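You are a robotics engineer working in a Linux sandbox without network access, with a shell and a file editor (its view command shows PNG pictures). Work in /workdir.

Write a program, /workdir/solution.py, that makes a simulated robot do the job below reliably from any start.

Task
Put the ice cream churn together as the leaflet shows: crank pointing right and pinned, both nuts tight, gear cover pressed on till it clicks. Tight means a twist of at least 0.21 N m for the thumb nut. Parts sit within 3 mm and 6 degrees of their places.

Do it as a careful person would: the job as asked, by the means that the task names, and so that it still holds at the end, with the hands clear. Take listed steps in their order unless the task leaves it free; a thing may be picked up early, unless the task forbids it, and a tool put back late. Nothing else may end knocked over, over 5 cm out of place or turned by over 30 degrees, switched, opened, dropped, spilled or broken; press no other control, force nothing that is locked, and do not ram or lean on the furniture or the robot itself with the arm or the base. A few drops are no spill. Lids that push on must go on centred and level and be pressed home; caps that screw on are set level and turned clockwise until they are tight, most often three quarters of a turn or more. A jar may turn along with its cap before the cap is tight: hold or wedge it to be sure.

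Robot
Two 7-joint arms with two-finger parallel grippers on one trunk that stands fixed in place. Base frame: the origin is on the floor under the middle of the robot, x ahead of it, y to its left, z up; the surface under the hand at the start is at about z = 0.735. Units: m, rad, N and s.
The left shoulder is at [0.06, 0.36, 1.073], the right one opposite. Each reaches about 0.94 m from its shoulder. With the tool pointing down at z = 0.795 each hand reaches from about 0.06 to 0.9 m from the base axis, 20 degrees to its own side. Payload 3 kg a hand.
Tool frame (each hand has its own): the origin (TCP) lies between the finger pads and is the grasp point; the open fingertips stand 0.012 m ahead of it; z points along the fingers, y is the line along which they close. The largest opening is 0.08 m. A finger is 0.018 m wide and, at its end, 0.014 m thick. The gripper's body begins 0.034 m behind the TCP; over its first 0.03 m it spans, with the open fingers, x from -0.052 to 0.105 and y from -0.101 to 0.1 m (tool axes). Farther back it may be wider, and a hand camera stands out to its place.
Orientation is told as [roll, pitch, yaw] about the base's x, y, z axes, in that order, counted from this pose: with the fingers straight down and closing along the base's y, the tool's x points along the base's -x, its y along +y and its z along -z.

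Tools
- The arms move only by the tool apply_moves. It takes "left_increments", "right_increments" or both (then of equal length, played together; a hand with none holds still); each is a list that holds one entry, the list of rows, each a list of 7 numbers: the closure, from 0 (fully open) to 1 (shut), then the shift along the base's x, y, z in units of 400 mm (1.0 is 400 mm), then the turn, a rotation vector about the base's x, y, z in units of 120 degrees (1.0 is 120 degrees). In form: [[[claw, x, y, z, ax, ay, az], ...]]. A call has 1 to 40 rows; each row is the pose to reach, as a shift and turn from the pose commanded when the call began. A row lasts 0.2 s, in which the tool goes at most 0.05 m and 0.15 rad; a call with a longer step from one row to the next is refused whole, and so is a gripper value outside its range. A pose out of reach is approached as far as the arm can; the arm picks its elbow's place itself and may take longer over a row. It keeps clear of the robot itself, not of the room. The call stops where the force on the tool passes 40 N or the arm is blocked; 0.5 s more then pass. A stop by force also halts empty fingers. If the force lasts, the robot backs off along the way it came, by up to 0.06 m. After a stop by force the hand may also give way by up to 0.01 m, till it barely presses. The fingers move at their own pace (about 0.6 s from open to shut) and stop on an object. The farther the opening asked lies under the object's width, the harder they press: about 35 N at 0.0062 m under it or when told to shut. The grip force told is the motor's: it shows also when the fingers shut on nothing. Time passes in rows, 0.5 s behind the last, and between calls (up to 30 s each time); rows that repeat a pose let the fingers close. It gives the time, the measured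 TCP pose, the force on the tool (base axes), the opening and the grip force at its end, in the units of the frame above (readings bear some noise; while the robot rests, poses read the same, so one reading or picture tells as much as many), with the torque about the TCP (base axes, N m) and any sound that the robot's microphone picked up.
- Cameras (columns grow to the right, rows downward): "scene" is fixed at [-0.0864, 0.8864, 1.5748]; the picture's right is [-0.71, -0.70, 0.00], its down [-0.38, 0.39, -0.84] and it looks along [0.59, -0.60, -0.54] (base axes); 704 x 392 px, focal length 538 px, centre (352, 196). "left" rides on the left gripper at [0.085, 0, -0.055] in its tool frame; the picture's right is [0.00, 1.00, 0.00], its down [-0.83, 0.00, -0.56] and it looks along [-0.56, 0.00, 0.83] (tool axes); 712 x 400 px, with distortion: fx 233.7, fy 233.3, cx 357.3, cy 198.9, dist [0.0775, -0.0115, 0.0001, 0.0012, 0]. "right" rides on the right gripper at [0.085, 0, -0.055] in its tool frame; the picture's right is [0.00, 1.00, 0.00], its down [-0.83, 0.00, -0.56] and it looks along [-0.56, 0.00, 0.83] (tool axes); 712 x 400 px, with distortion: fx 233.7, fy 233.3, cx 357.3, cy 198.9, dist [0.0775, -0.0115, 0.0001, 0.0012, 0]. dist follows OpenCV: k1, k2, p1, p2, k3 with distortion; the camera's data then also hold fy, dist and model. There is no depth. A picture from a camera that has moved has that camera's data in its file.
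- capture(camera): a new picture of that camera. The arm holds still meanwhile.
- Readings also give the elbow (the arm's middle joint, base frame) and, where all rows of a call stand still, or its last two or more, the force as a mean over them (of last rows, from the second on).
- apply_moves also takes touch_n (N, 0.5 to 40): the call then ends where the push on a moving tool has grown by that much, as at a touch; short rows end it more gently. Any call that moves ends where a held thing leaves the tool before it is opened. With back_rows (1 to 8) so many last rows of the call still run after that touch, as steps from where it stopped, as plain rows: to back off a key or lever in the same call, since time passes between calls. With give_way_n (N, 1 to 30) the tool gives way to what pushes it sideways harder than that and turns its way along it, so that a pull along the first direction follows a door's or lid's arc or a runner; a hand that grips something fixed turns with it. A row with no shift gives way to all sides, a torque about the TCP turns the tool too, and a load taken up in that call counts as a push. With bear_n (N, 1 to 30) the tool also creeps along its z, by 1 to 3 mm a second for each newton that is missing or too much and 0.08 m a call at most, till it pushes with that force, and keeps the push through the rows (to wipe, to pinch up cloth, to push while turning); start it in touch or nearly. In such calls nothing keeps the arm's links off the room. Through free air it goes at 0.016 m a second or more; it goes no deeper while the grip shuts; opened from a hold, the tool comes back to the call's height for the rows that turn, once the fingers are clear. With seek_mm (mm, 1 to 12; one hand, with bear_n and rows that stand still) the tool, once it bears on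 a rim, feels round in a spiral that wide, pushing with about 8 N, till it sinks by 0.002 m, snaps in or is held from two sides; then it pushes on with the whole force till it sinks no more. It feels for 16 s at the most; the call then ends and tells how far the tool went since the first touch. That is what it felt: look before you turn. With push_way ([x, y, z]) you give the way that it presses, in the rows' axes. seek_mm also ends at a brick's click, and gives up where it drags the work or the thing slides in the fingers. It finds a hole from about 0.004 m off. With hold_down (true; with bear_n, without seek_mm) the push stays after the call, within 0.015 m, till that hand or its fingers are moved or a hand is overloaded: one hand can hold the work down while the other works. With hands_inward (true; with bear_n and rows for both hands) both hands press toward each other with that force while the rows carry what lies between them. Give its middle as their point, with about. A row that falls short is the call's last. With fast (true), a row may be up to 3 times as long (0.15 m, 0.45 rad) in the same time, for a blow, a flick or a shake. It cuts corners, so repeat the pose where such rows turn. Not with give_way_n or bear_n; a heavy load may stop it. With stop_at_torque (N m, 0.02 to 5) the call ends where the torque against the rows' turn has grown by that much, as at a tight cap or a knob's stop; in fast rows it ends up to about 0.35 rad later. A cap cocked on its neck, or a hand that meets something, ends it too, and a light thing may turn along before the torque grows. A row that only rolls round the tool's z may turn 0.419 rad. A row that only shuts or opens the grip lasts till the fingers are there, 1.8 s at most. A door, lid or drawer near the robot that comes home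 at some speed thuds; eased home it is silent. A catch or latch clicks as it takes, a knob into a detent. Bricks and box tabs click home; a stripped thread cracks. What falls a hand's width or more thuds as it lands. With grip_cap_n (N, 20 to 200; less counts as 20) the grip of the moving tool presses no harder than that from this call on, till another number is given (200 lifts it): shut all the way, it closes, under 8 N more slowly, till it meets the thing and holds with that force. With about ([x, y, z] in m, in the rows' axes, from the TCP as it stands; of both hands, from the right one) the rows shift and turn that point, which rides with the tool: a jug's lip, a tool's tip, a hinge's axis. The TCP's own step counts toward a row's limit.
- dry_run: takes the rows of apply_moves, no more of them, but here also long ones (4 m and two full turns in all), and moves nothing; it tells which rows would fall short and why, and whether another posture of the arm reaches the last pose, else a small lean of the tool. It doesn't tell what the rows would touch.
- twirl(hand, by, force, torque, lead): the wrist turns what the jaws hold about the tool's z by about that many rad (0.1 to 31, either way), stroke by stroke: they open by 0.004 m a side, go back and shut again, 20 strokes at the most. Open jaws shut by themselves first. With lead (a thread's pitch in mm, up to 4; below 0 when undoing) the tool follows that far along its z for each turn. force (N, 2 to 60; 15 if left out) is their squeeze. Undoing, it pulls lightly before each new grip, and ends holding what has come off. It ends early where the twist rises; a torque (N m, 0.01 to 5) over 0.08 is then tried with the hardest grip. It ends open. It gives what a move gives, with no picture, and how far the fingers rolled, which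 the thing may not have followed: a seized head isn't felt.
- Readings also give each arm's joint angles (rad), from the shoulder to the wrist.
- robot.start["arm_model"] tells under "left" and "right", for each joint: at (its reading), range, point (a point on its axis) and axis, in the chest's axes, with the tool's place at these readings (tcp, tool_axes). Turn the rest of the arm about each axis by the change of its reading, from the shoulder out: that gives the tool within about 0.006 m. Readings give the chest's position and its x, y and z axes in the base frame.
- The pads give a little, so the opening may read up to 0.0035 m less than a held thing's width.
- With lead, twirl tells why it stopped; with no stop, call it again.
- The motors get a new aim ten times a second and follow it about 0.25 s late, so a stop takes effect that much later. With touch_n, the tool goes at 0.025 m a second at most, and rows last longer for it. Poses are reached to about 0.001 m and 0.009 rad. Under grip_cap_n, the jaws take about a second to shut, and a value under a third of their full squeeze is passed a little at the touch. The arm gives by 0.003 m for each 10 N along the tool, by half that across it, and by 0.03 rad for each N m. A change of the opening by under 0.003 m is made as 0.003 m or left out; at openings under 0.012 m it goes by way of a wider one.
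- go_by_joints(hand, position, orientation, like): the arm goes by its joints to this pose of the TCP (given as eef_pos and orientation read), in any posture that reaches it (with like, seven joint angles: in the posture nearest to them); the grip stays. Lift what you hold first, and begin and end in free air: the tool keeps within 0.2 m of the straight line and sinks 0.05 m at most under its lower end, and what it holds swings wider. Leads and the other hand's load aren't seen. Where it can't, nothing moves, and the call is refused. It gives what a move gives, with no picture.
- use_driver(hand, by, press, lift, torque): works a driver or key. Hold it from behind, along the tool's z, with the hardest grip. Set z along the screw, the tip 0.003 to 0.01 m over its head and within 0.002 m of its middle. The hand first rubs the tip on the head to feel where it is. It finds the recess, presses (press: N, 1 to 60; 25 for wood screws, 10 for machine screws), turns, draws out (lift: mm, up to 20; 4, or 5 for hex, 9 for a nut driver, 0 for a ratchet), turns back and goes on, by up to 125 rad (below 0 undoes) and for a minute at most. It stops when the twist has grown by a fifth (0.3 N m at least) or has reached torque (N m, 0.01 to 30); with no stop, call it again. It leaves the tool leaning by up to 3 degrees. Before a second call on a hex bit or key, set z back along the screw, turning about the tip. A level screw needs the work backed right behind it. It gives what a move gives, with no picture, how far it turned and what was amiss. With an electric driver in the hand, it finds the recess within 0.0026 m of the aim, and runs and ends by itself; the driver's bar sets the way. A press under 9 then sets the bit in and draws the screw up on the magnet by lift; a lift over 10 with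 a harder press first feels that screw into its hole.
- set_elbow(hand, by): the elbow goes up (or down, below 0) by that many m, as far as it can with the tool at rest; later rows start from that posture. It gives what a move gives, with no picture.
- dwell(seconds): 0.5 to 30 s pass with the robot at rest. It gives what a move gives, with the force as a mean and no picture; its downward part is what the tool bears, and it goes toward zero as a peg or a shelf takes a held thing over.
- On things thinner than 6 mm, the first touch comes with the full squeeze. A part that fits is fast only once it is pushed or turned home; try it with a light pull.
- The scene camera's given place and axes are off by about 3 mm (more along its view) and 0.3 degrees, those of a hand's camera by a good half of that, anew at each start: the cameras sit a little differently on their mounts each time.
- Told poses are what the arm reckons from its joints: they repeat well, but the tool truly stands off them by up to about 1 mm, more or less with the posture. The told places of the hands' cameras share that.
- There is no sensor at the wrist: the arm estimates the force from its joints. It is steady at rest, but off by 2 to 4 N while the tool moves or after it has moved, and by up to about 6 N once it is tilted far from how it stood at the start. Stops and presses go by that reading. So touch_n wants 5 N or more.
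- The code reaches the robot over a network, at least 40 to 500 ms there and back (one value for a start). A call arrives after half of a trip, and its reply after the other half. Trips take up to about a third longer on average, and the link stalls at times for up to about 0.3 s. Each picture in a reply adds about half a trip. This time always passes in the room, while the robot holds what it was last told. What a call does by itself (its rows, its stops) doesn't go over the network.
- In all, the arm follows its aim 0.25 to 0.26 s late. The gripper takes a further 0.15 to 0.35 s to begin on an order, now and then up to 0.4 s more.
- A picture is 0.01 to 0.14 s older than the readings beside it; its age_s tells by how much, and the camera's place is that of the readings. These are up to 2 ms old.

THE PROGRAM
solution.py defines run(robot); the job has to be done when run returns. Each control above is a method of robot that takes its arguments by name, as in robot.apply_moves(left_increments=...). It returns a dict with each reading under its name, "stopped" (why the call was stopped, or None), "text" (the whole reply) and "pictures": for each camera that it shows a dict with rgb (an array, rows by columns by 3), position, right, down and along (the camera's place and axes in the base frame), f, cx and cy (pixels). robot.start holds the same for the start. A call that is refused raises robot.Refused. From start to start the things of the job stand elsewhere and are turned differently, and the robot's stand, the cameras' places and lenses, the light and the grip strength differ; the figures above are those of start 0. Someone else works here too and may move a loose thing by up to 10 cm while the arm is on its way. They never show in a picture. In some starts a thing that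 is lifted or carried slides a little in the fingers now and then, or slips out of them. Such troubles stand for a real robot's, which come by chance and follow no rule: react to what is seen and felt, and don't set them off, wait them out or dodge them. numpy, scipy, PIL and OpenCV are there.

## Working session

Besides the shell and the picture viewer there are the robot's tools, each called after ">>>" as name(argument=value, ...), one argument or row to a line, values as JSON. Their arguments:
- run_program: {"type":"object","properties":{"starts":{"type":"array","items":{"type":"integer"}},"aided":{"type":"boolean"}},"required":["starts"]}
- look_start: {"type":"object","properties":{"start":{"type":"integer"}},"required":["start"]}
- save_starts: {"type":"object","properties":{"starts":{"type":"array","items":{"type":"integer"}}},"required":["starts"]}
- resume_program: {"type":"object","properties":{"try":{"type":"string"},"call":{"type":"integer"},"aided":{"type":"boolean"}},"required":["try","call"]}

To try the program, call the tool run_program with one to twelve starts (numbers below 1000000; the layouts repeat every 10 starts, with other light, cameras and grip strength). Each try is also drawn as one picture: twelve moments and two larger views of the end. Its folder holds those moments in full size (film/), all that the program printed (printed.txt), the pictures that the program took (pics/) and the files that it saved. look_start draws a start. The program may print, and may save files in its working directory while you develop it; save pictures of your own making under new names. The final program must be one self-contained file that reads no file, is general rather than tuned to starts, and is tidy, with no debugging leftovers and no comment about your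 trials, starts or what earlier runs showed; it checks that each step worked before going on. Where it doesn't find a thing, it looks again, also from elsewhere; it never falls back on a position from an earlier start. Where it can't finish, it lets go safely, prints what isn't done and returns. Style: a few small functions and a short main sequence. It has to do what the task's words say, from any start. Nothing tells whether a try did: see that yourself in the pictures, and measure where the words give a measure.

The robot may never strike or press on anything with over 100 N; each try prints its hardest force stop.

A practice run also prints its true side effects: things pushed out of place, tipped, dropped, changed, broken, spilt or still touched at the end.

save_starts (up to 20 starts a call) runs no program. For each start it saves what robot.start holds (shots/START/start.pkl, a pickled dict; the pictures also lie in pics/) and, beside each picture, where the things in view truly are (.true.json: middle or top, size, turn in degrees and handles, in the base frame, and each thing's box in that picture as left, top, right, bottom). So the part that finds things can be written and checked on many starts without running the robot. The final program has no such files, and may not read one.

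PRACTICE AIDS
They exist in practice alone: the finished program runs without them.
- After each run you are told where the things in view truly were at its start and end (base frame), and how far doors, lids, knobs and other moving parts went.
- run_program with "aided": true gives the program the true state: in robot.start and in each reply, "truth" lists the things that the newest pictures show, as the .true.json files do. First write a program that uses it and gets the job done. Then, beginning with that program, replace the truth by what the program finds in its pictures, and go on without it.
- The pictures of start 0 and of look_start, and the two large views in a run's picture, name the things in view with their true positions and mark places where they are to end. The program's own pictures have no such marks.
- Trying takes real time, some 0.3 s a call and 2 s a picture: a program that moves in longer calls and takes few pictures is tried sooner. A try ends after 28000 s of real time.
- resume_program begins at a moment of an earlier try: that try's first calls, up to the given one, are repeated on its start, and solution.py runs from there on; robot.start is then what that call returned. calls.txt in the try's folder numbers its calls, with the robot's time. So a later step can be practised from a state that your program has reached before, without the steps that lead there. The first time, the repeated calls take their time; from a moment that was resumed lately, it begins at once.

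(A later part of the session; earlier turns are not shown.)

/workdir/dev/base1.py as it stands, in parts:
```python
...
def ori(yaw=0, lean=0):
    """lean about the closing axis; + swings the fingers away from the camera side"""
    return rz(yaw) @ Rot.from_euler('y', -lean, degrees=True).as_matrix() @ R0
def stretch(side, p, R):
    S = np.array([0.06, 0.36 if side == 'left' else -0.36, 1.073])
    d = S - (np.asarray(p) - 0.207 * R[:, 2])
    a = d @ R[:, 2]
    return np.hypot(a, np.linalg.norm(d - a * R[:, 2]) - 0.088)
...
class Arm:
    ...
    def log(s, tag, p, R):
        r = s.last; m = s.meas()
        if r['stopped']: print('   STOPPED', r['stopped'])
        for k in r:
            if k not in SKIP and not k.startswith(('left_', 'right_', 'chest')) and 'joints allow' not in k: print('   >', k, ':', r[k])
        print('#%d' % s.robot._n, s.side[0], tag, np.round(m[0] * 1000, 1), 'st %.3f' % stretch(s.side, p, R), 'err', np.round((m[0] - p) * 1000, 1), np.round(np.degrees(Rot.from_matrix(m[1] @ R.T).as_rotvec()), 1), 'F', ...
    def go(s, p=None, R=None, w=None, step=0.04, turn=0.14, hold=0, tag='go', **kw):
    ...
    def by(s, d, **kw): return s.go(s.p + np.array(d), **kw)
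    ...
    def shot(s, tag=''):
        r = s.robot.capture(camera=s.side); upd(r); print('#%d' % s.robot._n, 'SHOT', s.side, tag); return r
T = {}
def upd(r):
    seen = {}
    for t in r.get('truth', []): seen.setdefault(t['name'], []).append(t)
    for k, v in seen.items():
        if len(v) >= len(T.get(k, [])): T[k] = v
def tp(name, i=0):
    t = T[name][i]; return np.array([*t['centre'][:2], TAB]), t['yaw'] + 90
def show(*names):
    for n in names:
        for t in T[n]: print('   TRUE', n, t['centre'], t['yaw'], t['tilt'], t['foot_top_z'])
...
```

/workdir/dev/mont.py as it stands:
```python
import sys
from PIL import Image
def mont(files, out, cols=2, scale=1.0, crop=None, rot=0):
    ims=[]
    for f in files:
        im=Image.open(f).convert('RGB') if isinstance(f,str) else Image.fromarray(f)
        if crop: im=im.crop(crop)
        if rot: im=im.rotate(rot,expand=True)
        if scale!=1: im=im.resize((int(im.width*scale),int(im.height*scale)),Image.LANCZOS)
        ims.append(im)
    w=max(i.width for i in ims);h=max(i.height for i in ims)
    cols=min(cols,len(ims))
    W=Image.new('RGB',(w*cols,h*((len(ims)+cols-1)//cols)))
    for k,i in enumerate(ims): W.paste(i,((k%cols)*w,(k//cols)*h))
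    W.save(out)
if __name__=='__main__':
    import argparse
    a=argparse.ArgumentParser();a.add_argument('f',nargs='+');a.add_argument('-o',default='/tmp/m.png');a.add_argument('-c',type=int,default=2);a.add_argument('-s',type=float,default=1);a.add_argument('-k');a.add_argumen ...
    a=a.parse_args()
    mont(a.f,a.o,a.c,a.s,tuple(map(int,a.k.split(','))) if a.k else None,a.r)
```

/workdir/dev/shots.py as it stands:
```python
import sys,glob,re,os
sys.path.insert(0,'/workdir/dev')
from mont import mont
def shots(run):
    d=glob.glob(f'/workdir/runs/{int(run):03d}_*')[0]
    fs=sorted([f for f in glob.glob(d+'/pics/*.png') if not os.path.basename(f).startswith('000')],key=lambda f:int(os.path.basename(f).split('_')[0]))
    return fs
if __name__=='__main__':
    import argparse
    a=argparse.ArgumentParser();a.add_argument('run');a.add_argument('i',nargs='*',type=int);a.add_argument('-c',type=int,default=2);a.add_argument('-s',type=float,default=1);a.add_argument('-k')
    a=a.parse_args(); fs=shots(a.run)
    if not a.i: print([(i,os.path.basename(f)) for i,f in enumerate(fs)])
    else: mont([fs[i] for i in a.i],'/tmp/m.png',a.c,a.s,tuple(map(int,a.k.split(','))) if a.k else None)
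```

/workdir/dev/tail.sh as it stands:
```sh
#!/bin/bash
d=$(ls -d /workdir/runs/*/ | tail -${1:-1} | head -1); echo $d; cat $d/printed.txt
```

View /tmp/m.png

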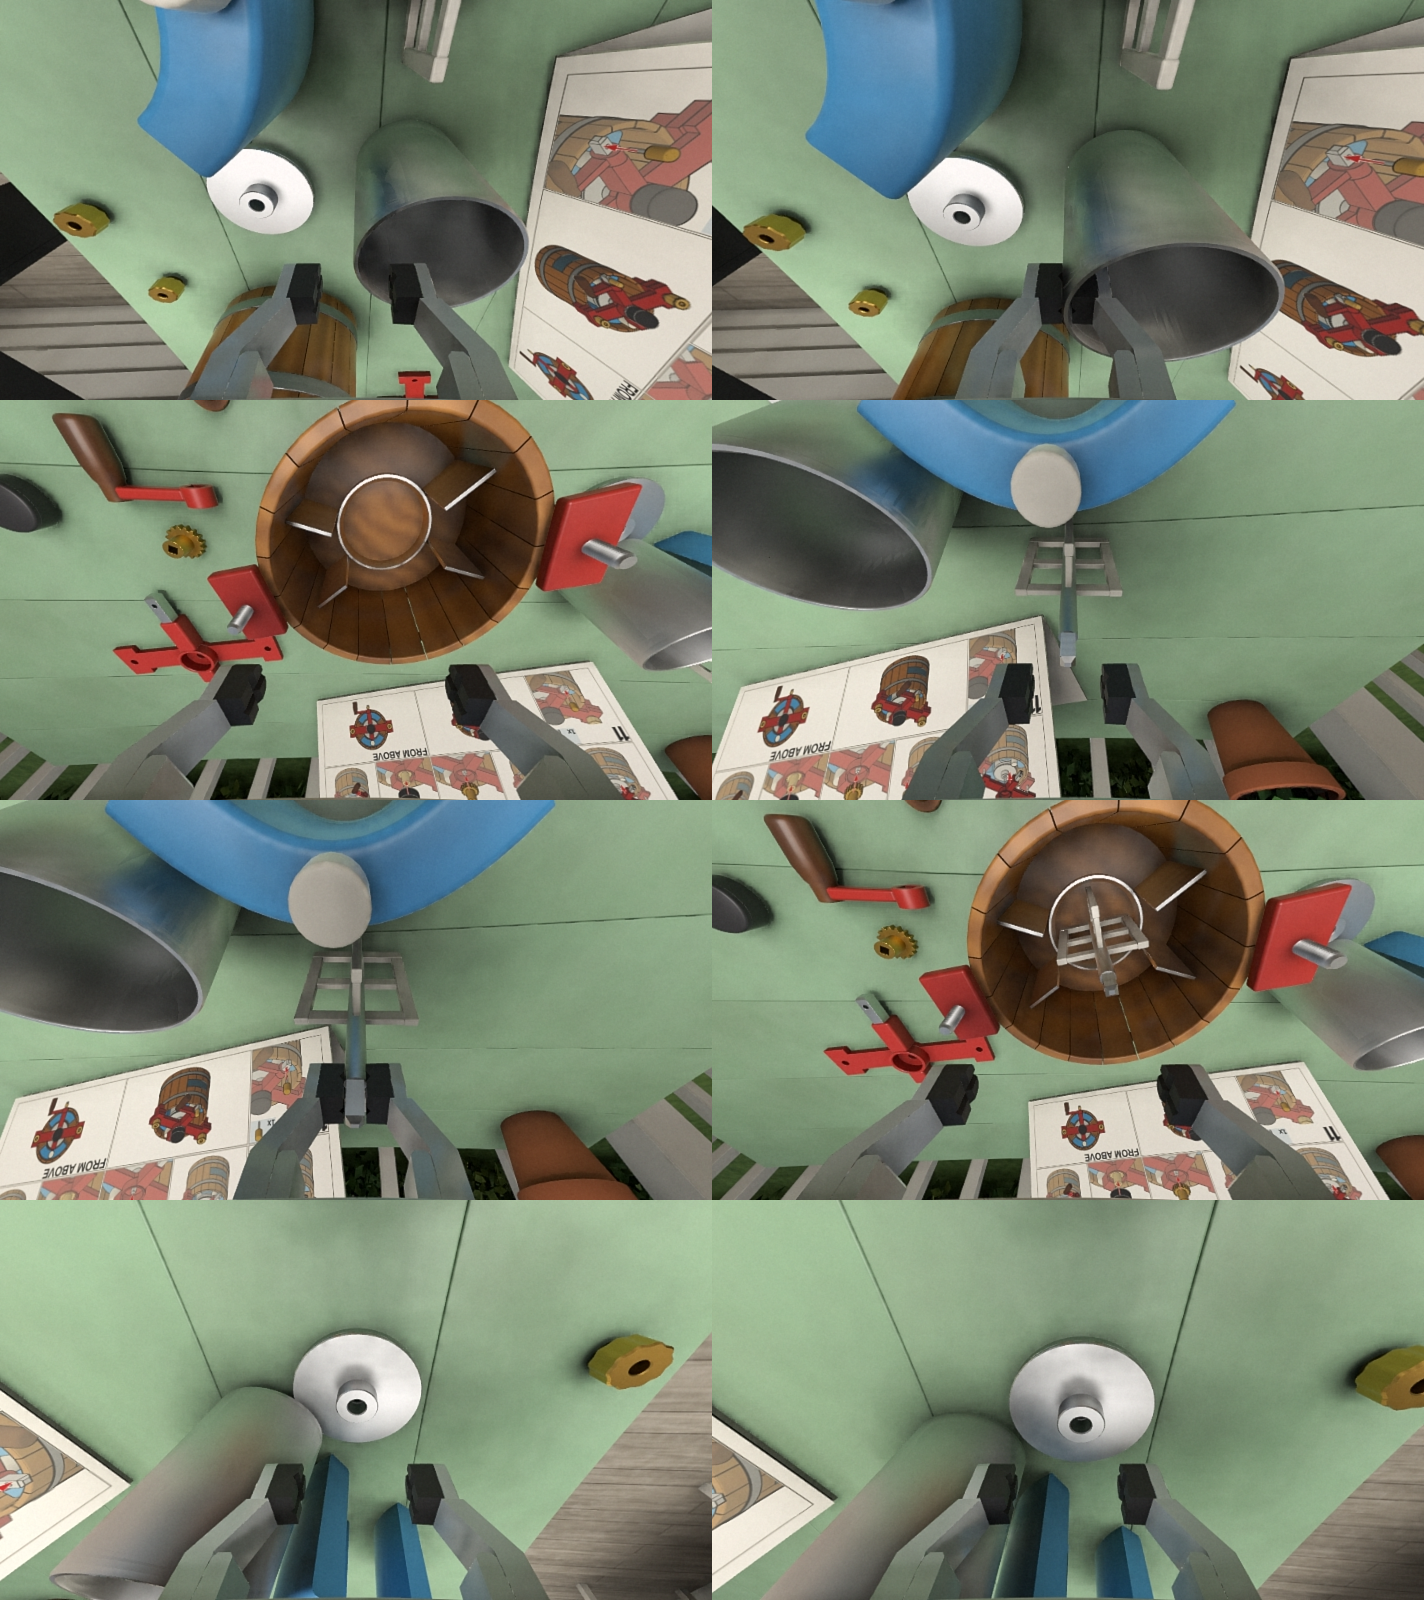

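```bash
cd /workdir && python3 - <<'EOF'
s=open('dev/base1.py').read()
s=s.replace("""        if r['stopped']: print('   STOPPED', r['stopped'])
""","""        if r['stopped']: print('   STOPPED', r['stopped'].split('): ')[-1][:150].split('; the commanded')[0])
""").replace("not k.startswith(('left_', 'right_', 'chest'))","not k.startswith(('left_', 'right_', 'chest', 'stop'))").replace("        print('#%d' % s.robot._n, s.side[0], tag,","        if tag not in ('go', 'fix') or r['stopped']: print('#%d' % s.robot._n, s.side[0], tag,")
s=s.replace("print('#%d' % s.robot._n, 'SHOT', s.side, tag); return r","return r")
open('dev/base1.py','w').write(s)
EOF
cat dev/base1.py > solution.py; cat >> solution.py <<'EOF'
def run(robot):
    L = Arm(robot, 'left'); upd(robot.start)
    for mode in ('out', 'wall', 'out', 'wall'):
        L.go([0.76, 0.29, 0.96], ori(0), w=0.08); L.shot()
        c, _ = tp('cream can'); show('cream can')
        if T['cream can'][0]['tilt'] > 2: break
        g, R, w = (c + [0, 0, 0.086], ori(0, 12), 0.08) if mode == 'out' else (c + [-0.037, 0, 0.088], ori(-90), 0.03)
        L.go(g + 0.06 * Z, R, w=w); L.go(g + 0.03 * Z); L.go(g, step=0.005, touch_n=8); L.go(w=0, hold=1, tag=mode)
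        L.by(0.01 * Z, step=0.005)
        if L.by(0.14 * Z, tag='up')['stopped']: continue
        if L.by([-0.1, -0.1, 0])['stopped']: continue
        if L.by([0.1, 0.1, 0])['stopped']: continue
        if L.go(g + 0.015 * Z)['stopped']: continue
        L.by(-0.02 * Z, step=0.001, touch_n=6); L.go(w=w, hold=1); L.by(0.06 * Z)
EOF
```

```text
(no output)
```

>>> run_program(
  starts=[0,10,1,2],
  aided=true,
)

```text
start 0: the program ran to its end; ended at 92 s after 56 calls; force stops 0; side effects: none; picture: runs/008_start0/film.png
truly, at the start (base frame, m): churn tub middle [0.758, 0.097, 0.809], turned -91.0 degrees; cream can middle [0.848, 0.311, 0.784], turned -89.0 degrees; churn dasher middle [0.842, 0.416, 0.799], turned -92.0 degrees; can lid middle [0.733, 0.288, 0.746], turned -98.0 degrees; freezer pack middle [0.764, 0.411, 0.79], turned -91.0 degrees; freezer pack middle [0.691, 0.479, 0.79], turned -79.0 degrees; gear frame middle [0.888, -0.18, 0.745], turned -83.0 degrees; drive gear middle [0.749, -0.131, 0.748], turned -114.0 degrees; churn crank middle [0.679, -0.13, 0.747], turned -90.0 degrees; crank pin middle [0.625, -0.065, 0.753], turned -90.0 degrees; thumb nut middle [0.584, 0.264, 0.744], turned -58.0 degrees; thumb nut middle [0.608, 0.167, 0.744], turned -79.0 degrees; gear cover middle [0.714, -0.258, 0.747], turned -123.0 degrees
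truly, at the end (base frame, m): churn tub middle [0.758, 0.097, 0.809], turned -91.0 degrees; cream can middle [0.845, 0.311, 0.784], turned -90.0 degrees; churn dasher middle [0.842, 0.416, 0.799], turned -92.0 degrees; can lid middle [0.733, 0.288, 0.746], turned -98.0 degrees; freezer pack middle [0.764, 0.411, 0.79], turned -91.0 degrees; freezer pack middle [0.691, 0.479, 0.79], turned -79.0 degrees; gear frame middle [0.888, -0.18, 0.745], turned -83.0 degrees; drive gear middle [0.749, -0.131, 0.748], turned -114.0 degrees; churn crank middle [0.679, -0.13, 0.747], turned -90.0 degrees; crank pin middle [0.625, -0.065, 0.753], turned -90.0 degrees; thumb nut middle [0.584, 0.264, 0.744], turned -58.0 degrees; thumb nut middle [0.608, 0.167, 0.744], turned -79.0 degrees; gear cover middle [0.714, -0.258, 0.747], turned -123.0 degrees; leaflet middle [1.075, 0.206, 0.868], turned -74.0 degrees
   TRUE cream can [0.848, 0.311, 0.784] -89.0 0 [0.735, 0.833]
#7 l out [848.1 311.1 821.5] st 0.664 err [0.1 0.1 0.5] [-0.1  0.   0.1] F [0.1, -1.0, 1.6] T [0.03, 0.03, 0.09] w 0.0759 34.8
#9 l up [847.9 310.9 971. ] st 0.666 err [-0.1 -0.1  0. ] [-0.1  0.   0.1] F [-1.1, -0.5, -0.4] T [-0.01, -0.03, 0.06] w 0.0759 34.8
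   STOPPED the force on the tool changed by as much as was asked
#13 l go [849.1 312.  821.6] st 0.664 err [1.1 1.  5.6] [-0.1 -0.   0.1] F [-1.2, -0.5, -1.0] T [-0.1, -0.12, 0.09] w 0.0759 35.1
   TRUE cream can [0.849, 0.312, 0.784] -89.0 0 [0.735, 0.833]
#21 l wall [811.6 311.3 823.3] st 0.667 err [-0.4 -0.7  0.3] [ 0.1 -0.2 -0.1] F [-1.1, 0.1, 0.7] T [-0.04, -0.26, -0.03] w 0.004 35.4
#23 l up [810.  311.2 972.7] st 0.674 err [-2.  -0.8 -0.3] [ 0.1  0.3 -0.1] F [0.0, 0.7, -3.3] T [-0.15, -0.03, 0.01] w 0.004 35.2
   STOPPED the force on the tool changed by as much as was asked
#27 l go [810.9 311.1 823.5] st 0.667 err [-1.1 -0.9  5.5] [-0.  -0.1 -0.2] F [-1.0, 0.9, 0.4] T [-0.15, -0.14, 0.02] w 0.004 35.5
   TRUE cream can [0.847, 0.311, 0.784] -90.0 0 [0.735, 0.833]
#35 l out [847.  311.  820.5] st 0.663 err [ 0.   0.  -0.5] [-0.   0.1  0.1] F [-2.0, 0.5, 1.7] T [-0.11, -0.19, -0.01] w 0.0759 35.5
#37 l up [846.7 311.1 971.2] st 0.665 err [-0.3  0.1  0.2] [-0.1  0.2  0.2] F [-1.9, -0.6, -3.2] T [0.01, -0.18, -0.04] w 0.0759 34.9
   STOPPED the force on the tool changed by as much as was asked
#41 l go [847.5 311.  820.7] st 0.663 err [0.5 0.  4.7] [-0.   0.1  0.1] F [-1.9, -0.2, 0.7] T [-0.08, -0.24, 0.03] w 0.0759 35.1
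   TRUE cream can [0.847, 0.311, 0.784] -90.0 0 [0.735, 0.833]
#49 l wall [809.5 311.4 823.2] st 0.665 err [-0.5  0.4  0.2] [-0.  -0.1 -0. ] F [-1.9, -0.8, 1.0] T [-0.07, -0.35, -0.11] w 0.004 34.5
#51 l up [809.7 310.9 972.5] st 0.672 err [-0.3 -0.1 -0.5] [ 0.   0.4 -0. ] F [-3.4, -1.2, -1.4] T [0.03, -0.25, -0.13] w 0.004 35.1
   STOPPED the force on the tool changed by as much as was asked
#55 l go [809.5 310.9 823.2] st 0.665 err [-0.5 -0.1  5.2] [ 0.  0. -0.] F [-0.5, -1.0, -1.2] T [0.05, -0.04, 0.0] w 0.004 35.1

start 10: the program ran to its end; ended at 97 s after 56 calls; force stops 0; side effects: none; picture: runs/008_start10/film.png
truly, at the start (base frame, m): churn tub middle [0.758, 0.097, 0.809], turned -91.0 degrees; cream can middle [0.848, 0.311, 0.784], turned -89.0 degrees; churn dasher middle [0.842, 0.416, 0.799], turned -92.0 degrees; can lid middle [0.733, 0.288, 0.746], turned -98.0 degrees; freezer pack middle [0.764, 0.411, 0.79], turned -91.0 degrees; freezer pack middle [0.691, 0.479, 0.79], turned -79.0 degrees; gear frame middle [0.888, -0.18, 0.745], turned -83.0 degrees; drive gear middle [0.749, -0.131, 0.748], turned -114.0 degrees; churn crank middle [0.679, -0.13, 0.747], turned -90.0 degrees; crank pin middle [0.625, -0.065, 0.753], turned -90.0 degrees; thumb nut middle [0.584, 0.264, 0.744], turned -58.0 degrees; thumb nut middle [0.608, 0.167, 0.744], turned -79.0 degrees; gear cover middle [0.714, -0.258, 0.747], turned -123.0 degrees
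truly, at the end (base frame, m): churn tub middle [0.758, 0.097, 0.809], turned -91.0 degrees; cream can middle [0.846, 0.311, 0.784], turned -89.0 degrees; churn dasher middle [0.842, 0.416, 0.799], turned -92.0 degrees; can lid middle [0.733, 0.288, 0.746], turned -98.0 degrees; freezer pack middle [0.764, 0.411, 0.79], turned -91.0 degrees; freezer pack middle [0.691, 0.479, 0.79], turned -79.0 degrees; gear frame middle [0.888, -0.18, 0.745], turned -83.0 degrees; drive gear middle [0.749, -0.131, 0.748], turned -114.0 degrees; churn crank middle [0.679, -0.13, 0.747], turned -90.0 degrees; crank pin middle [0.625, -0.065, 0.753], turned -90.0 degrees; thumb nut middle [0.584, 0.264, 0.744], turned -58.0 degrees; thumb nut middle [0.608, 0.167, 0.744], turned -79.0 degrees; gear cover middle [0.714, -0.258, 0.747], turned -123.0 degrees; leaflet middle [1.075, 0.206, 0.868], turned -74.0 degrees
   TRUE cream can [0.848, 0.311, 0.784] -89.0 0 [0.735, 0.833]
#7 l out [847.9 310.7 820.7] st 0.664 err [-0.1 -0.3 -0.3] [ 0.1 -0.2  0.1] F [2.3, -2.3, 1.0] T [0.26, 0.14, 0.29] w 0.076 29.4
#9 l up [847.2 311.3 970.7] st 0.666 err [-0.8  0.3 -0.3] [ 0.1 -0.1  0.1] F [3.3, -3.4, -1.2] T [0.28, 0.38, 0.0] w 0.076 28.7
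   STOPPED the force on the tool changed by as much as was asked
#13 l go [848.1 311.2 820.6] st 0.664 err [0.1 0.2 4.6] [ 0.1 -0.1  0.1] F [1.6, -2.6, -1.9] T [0.42, 0.22, 0.15] w 0.076 28.9
   TRUE cream can [0.848, 0.311, 0.784] -89.0 0 [0.735, 0.833]
#21 l wall [810.7 310.7 823. ] st 0.666 err [-0.3 -0.3  0. ] [ 0.1 -0.  -0.3] F [1.1, -1.7, 0.6] T [0.17, 0.03, 0.06] w 0.004 29.0
#23 l up [810.1 311.2 972.9] st 0.673 err [-0.9  0.2 -0.1] [ 0.1  0.4 -0.3] F [1.7, -0.5, -3.1] T [0.28, 0.28, 0.06] w 0.004 29.0
   STOPPED the force on the tool changed by as much as was asked
#27 l go [810.8 310.5 823. ] st 0.666 err [-0.2 -0.5  5. ] [ 0.1 -0.2 -0.1] F [1.3, -1.6, -0.3] T [0.19, 0.15, 0.0] w 0.004 28.9
   TRUE cream can [0.847, 0.31, 0.784] -89.0 0 [0.735, 0.833]
#35 l out [846.8 310.6 820.3] st 0.663 err [-0.2  0.6 -0.7] [-0.4 -0.1 -0.2] F [1.1, -2.4, 1.8] T [0.31, 0.02, 0.27] w 0.076 29.4
#37 l up [846.7 310.6 970.9] st 0.665 err [-0.3  0.6 -0.1] [-0.4 -0.1 -0.2] F [0.8, -3.6, -2.0] T [0.34, 0.11, 0.04] w 0.076 29.1
   STOPPED the force on the tool changed by as much as was asked
#41 l go [847.2 310.7 820.4] st 0.664 err [0.2 0.7 4.4] [-0.4 -0.1 -0.2] F [1.1, -3.3, -1.4] T [0.5, -0.02, 0.2] w 0.076 28.8
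   TRUE cream can [0.847, 0.311, 0.784] -89.0 0 [0.735, 0.833]
#49 l wall [809.8 310.6 822.6] st 0.665 err [-0.2 -0.4 -0.4] [ 0.2 -0.2  0.2] F [1.6, -3.3, -0.8] T [0.16, 0.15, 0.15] w 0.004 29.1
#51 l up [809.2 310.6 973.1] st 0.672 err [-0.8 -0.4  0.1] [0.2 0.1 0.2] F [0.6, -2.8, -2.1] T [0.3, 0.08, 0.07] w 0.004 28.9
   STOPPED the force on the tool changed by as much as was asked
#55 l go [810.  310.8 823.1] st 0.665 err [ 0.  -0.2  5.1] [ 0.2 -0.2  0.2] F [-0.2, -2.3, -1.3] T [0.34, 0.05, -0.11] w 0.004 28.9

start 1: the program ran to its end; ended at 103 s after 56 calls; force stops 0; side effects: none; picture: runs/008_start1/film.png
truly, at the start (base frame, m): churn tub middle [0.803, 0.095, 0.809], turned -94.0 degrees; cream can middle [0.873, 0.312, 0.784], turned -98.0 degrees; churn dasher middle [0.848, 0.432, 0.799], turned -117.0 degrees; can lid middle [0.719, 0.303, 0.746], turned -73.0 degrees; freezer pack middle [0.723, 0.439, 0.79], turned -95.0 degrees; freezer pack middle [0.605, 0.427, 0.79], turned -92.0 degrees; gear frame middle [0.873, -0.204, 0.745], turned -87.0 degrees; drive gear middle [0.719, -0.26, 0.748], turned -81.0 degrees; churn crank middle [0.719, -0.149, 0.747], turned -70.0 degrees; crank pin middle [0.625, -0.065, 0.753], turned -90.0 degrees; thumb nut middle [0.62, 0.324, 0.744], turned -102.0 degrees; thumb nut middle [0.588, 0.141, 0.744], turned -73.0 degrees; gear cover middle [0.652, -0.286, 0.747], turned -57.0 degrees
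truly, at the end (base frame, m): churn tub middle [0.803, 0.095, 0.809], turned -94.0 degrees; cream can middle [0.901, 0.221, 0.784], turned -98.0 degrees; churn dasher middle [0.848, 0.432, 0.799], turned -117.0 degrees; can lid middle [0.719, 0.303, 0.746], turned -73.0 degrees; freezer pack middle [0.723, 0.439, 0.79], turned -95.0 degrees; freezer pack middle [0.605, 0.427, 0.79], turned -92.0 degrees; gear frame middle [0.873, -0.204, 0.745], turned -87.0 degrees; drive gear middle [0.719, -0.26, 0.748], turned -81.0 degrees; churn crank middle [0.719, -0.149, 0.747], turned -70.0 degrees; crank pin middle [0.625, -0.065, 0.753], turned -90.0 degrees; thumb nut middle [0.62, 0.324, 0.744], turned -102.0 degrees; thumb nut middle [0.588, 0.141, 0.744], turned -73.0 degrees; gear cover middle [0.652, -0.286, 0.747], turned -57.0 degrees; leaflet middle [1.096, 0.155, 0.868], turned -101.0 degrees
 -0.13] w 0.0 21.0
   > left hand out of reach, approached as far as the arm can : row 2 (row 2: the arm is stretched; short by 0.012 m and 0.0 rad)
#23 l up [854.1 225.3 930.9] st 0.734 err [ -2.3   0.5 -83.1] [ 0.  -0.2 -0. ] F [-0.7, -1.2, 2.5] T [0.19, 0.09, -0.16] w 0.0 21.5
   > left hand out of reach, approached as far as the arm can : row 2 (row 2: the arm is stretched; short by 0.021 m and 0.0 rad)
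   > left hand out of reach, approached as far as the arm can : row 2 (row 2: joint 4 at its end (1 is at the shoulder); short by 0.005 m and 0.035 rad)
   TRUE cream can [0.901, 0.221, 0.784] -98.0 0 [0.735, 0.833]
   > left hand out of reach, approached as far as the arm can : row 9 (row 9: the arm is stretched; short by 0.009 m and 0.122 rad)
   > left hand out of reach, approached as far as the arm can : row 1 (row 1: the arm is stretched; short by 0.025 m and 0.0 rad)
   > left hand out of reach, approached as far as the arm can : row 4 (row 4: the arm is stretched; short by 0.006 m and 0.0 rad)
#35 l out [893.5 222.6 859.8] st 0.719 err [ 0.   0.1 -0.1] [0. 0. 0.] F [-0.6, 0.8, 1.8] T [0.01, 0.2, -0.12] w 0.0 21.1
   > left hand out of reach, approached as far as the arm can : row 3 (row 3: the arm is stretched; short by 0.024 m and 0.0 rad)
#37 l up [891.1 223.4 951.7] st 0.729 err [ -2.4   0.9 -58.2] [0. 0. 0.] F [0.7, -0.5, 1.2] T [0.21, 0.16, -0.14] w 0.0 21.5
   > left hand out of reach, approached as far as the arm can : row 2 (row 2: the arm is stretched; short by 0.02 m and 0.0 rad)
   TRUE cream can [0.901, 0.221, 0.784] -98.0 0 [0.735, 0.833]
   > left hand out of reach, approached as far as the arm can : row 12 (row 12: the arm is stretched; short by 0.011 m and 0.105 rad)
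   > left hand out of reach, approached as far as the arm can : row 1 (row 1: the arm is stretched; short by 0.031 m and 0.0 rad)
   > left hand out of reach, approached as far as the arm can : row 5 (row 5: the arm is stretched; short by 0.006 m and 0.0 rad)
#49 l wall [855.9 224.6 865.1] st 0.719 err [-0.1 -0.1 -0.1] [0.1 0.  0. ] F [1.4, 0.8, 0.7] T [-0.03, 0.32, -0.05] w 0.0 21.1
   > left hand out of reach, approached as far as the arm can : row 2 (row 2: the arm is stretched; short by 0.012 m and 0.0 rad)
#51 l up [853.5 224.5 933.2] st 0.734 err [ -2.5  -0.2 -82. ] [ 0.1  0.  -0.1] F [0.6, -1.1, 0.4] T [0.24, 0.21, -0.16] w 0.0 21.2
   > left hand out of reach, approached as far as the arm can : row 2 (row 2: the arm is stretched; short by 0.022 m and 0.0 rad)

start 2: the program ran to its end; ended at 24 s after 16 calls; force stops 1, the hardest at 40 N; side effects: churn can is still touched; picture: runs/008_start2/film.png
truly, at the start (base frame, m): churn tub middle [0.826, 0.109, 0.809], turned -95.0 degrees; cream can middle [0.848, 0.301, 0.784], turned -90.0 degrees; churn dasher middle [0.842, 0.451, 0.799], turned -92.0 degrees; can lid middle [0.745, 0.285, 0.746], turned -90.0 degrees; freezer pack middle [0.762, 0.405, 0.79], turned -92.0 degrees; freezer pack middle [0.68, 0.405, 0.79], turned -91.0 degrees; gear frame middle [0.872, -0.189, 0.745], turned -72.0 degrees; drive gear middle [0.716, -0.272, 0.748], turned -94.0 degrees; churn crank middle [0.677, -0.15, 0.747], turned -107.0 degrees; crank pin middle [0.625, -0.065, 0.753], turned -90.0 degrees; thumb nut middle [0.589, 0.329, 0.744], turned -111.0 degrees; thumb nut middle [0.642, 0.127, 0.744], turned -63.0 degrees; gear cover middle [0.641, -0.278, 0.747], turned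 -60.0 degrees
truly, at the end (base frame, m): churn tub middle [0.826, 0.109, 0.809], turned -96.0 degrees; cream can middle [0.747, 0.291, 0.906], turned -90.0 degrees; churn dasher middle [0.842, 0.451, 0.799], turned -92.0 degrees; can lid middle [0.745, 0.285, 0.746], turned -90.0 degrees; freezer pack middle [0.762, 0.405, 0.79], turned -92.0 degrees; freezer pack middle [0.68, 0.405, 0.79], turned -91.0 degrees; gear frame middle [0.872, -0.189, 0.745], turned -72.0 degrees; drive gear middle [0.716, -0.272, 0.748], turned -94.0 degrees; churn crank middle [0.677, -0.15, 0.747], turned -107.0 degrees; crank pin middle [0.625, -0.065, 0.753], turned -90.0 degrees; thumb nut middle [0.589, 0.329, 0.744], turned -111.0 degrees; thumb nut middle [0.642, 0.127, 0.744], turned -63.0 degrees; gear cover middle [0.641, -0.278, 0.747], turned -60.0 degrees; leaflet middle [1.065, 0.227, 0.868], turned -82.0 degrees
   TRUE cream can [0.848, 0.301, 0.784] -90.0 0 [0.735, 0.833]
   STOPPED the force on the tool passed its limit at 40 N (the readings are from after the stop)
#6 l go [847.9 300.8 850. ] st 0.665 err [-0.1 -0.2 29. ] [-0.  -0.2 -0.1] F [-1.5, -0.5, -0.6] T [-0.08, -0.17, 0.12] w 0.0799 0.1
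#7 l out [847.8 300.7 850.1] st 0.662 err [-0.1 -0.1  0.1] [0. 0. 0.] F [-1.3, -0.7, -0.9] T [-0.03, -0.16, 0.15] w 0.0 33.6
#9 l up [847.6 301.2 999.5] st 0.670 err [-0.3  0.4 -0.5] [ 0.   0.1 -0. ] F [-1.0, -0.4, -2.4] T [-0.11, -0.2, 0.09] w 0.0 33.6
   STOPPED the force on the tool changed by as much as was asked
#13 l go [849.8 303.9 841.1] st 0.665 err [ 1.8  2.9 25.1] [-2.9 -0.3 -0.3] F [-1.5, 0.7, -1.1] T [-0.22, -0.23, 0.16] w 0.0 33.6
   TRUE cream can [0.747, 0.291, 0.905] -90.0 13 [0.848, 0.963]
```

```bash
cd /workdir/runs/008_start2; cat calls.txt | tr '\n' ';'; ls film; python3 /workdir/dev/mont.py $(ls film/*.png | head -12 | awk 'NR%2==0') -c 3 -s 0.6;  python3 -c "
from PIL import Image; print(Image.open('film.png').size, Image.open('/tmp/m.png').size)"
```

```text
1 1.8 s apply_moves;2 1.9 s capture;3 3.2 s apply_moves;4 4.0 s apply_moves;5 5.0 s apply_moves;6 7.0 s apply_moves;7 8.2 s apply_moves;8 9.7 s apply_moves;9 11.1 s apply_moves;10 12.5 s apply_moves;11 14.1 s apply_moves;12 15.8 s apply_moves;13 21.6 s apply_moves;14 22.6 s apply_moves;15 23.9 s apply_moves;16 24.0 s capture;00_0s.png
01_0s.png
02_7s.png
03_7s.png
04_7s.png
05_12s.png
06_12s.png
07_22s.png
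08_22s.png
09_22s.png
10_24s.png
11_24s.png
(1280, 1000) (1152, 480)
```

View /workdir/runs/008_start2/film.png

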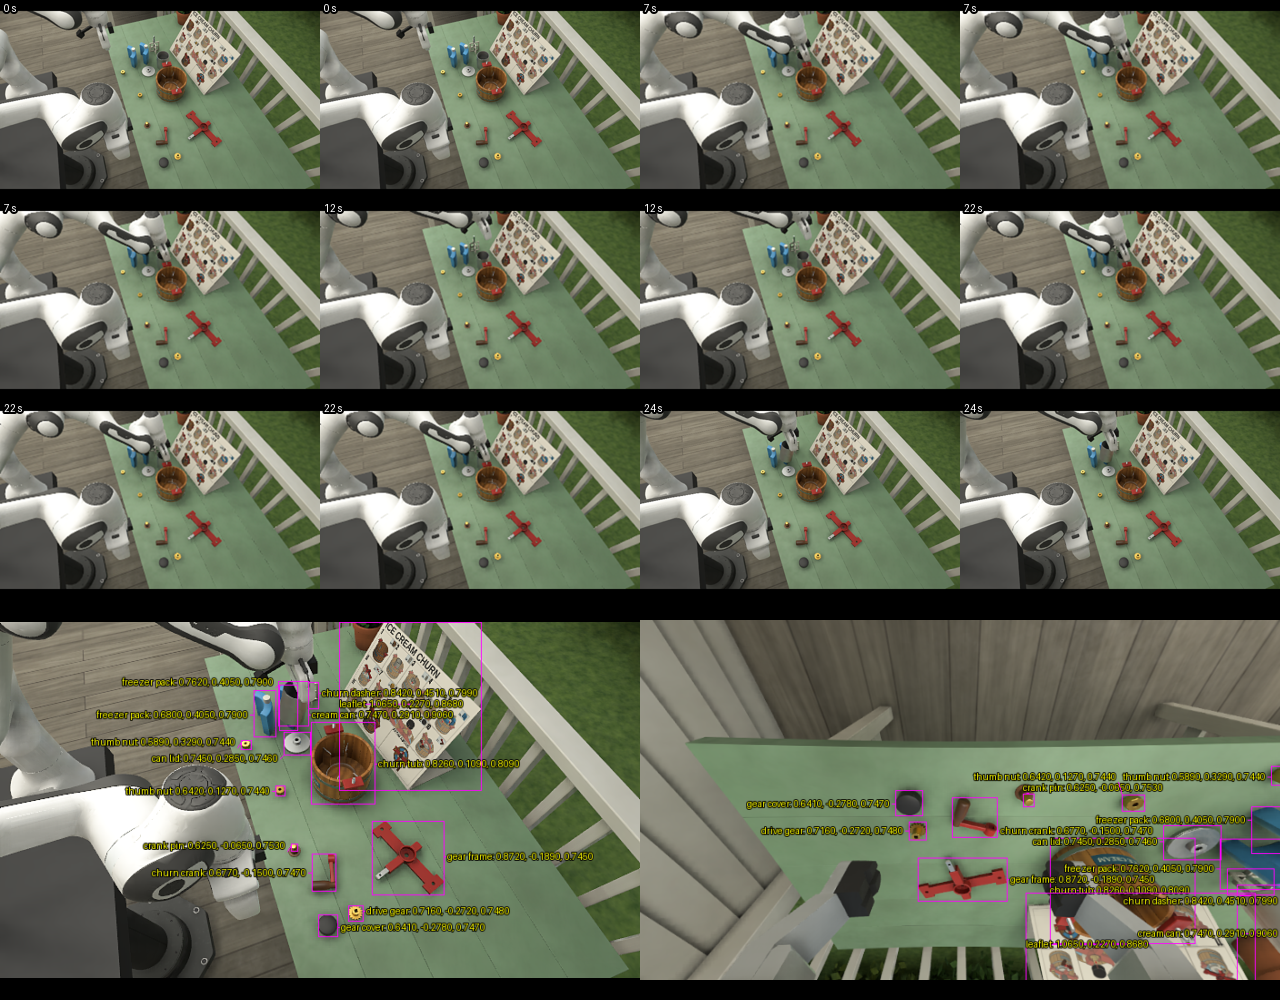

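```bash
cd /workdir
python3 - <<'EOF'
import sys; sys.path.insert(0,'/workdir/dev')
from mont import mont
from PIL import Image
import numpy as np
ims=[]
for s in (0,1,2,3):
    a=np.array(Image.open(f'/workdir/shots/{s}/pics/000_right.png').convert('RGB')).astype(float)
    a=(255*(a/255)**0.7).astype(np.uint8)
    ims.append(np.hstack([a[250:360,170:280],a[250:360,435:545]]))
mont(ims,'/tmp/m.png',2,3.2)
EOF
```

```text
(no output)
```

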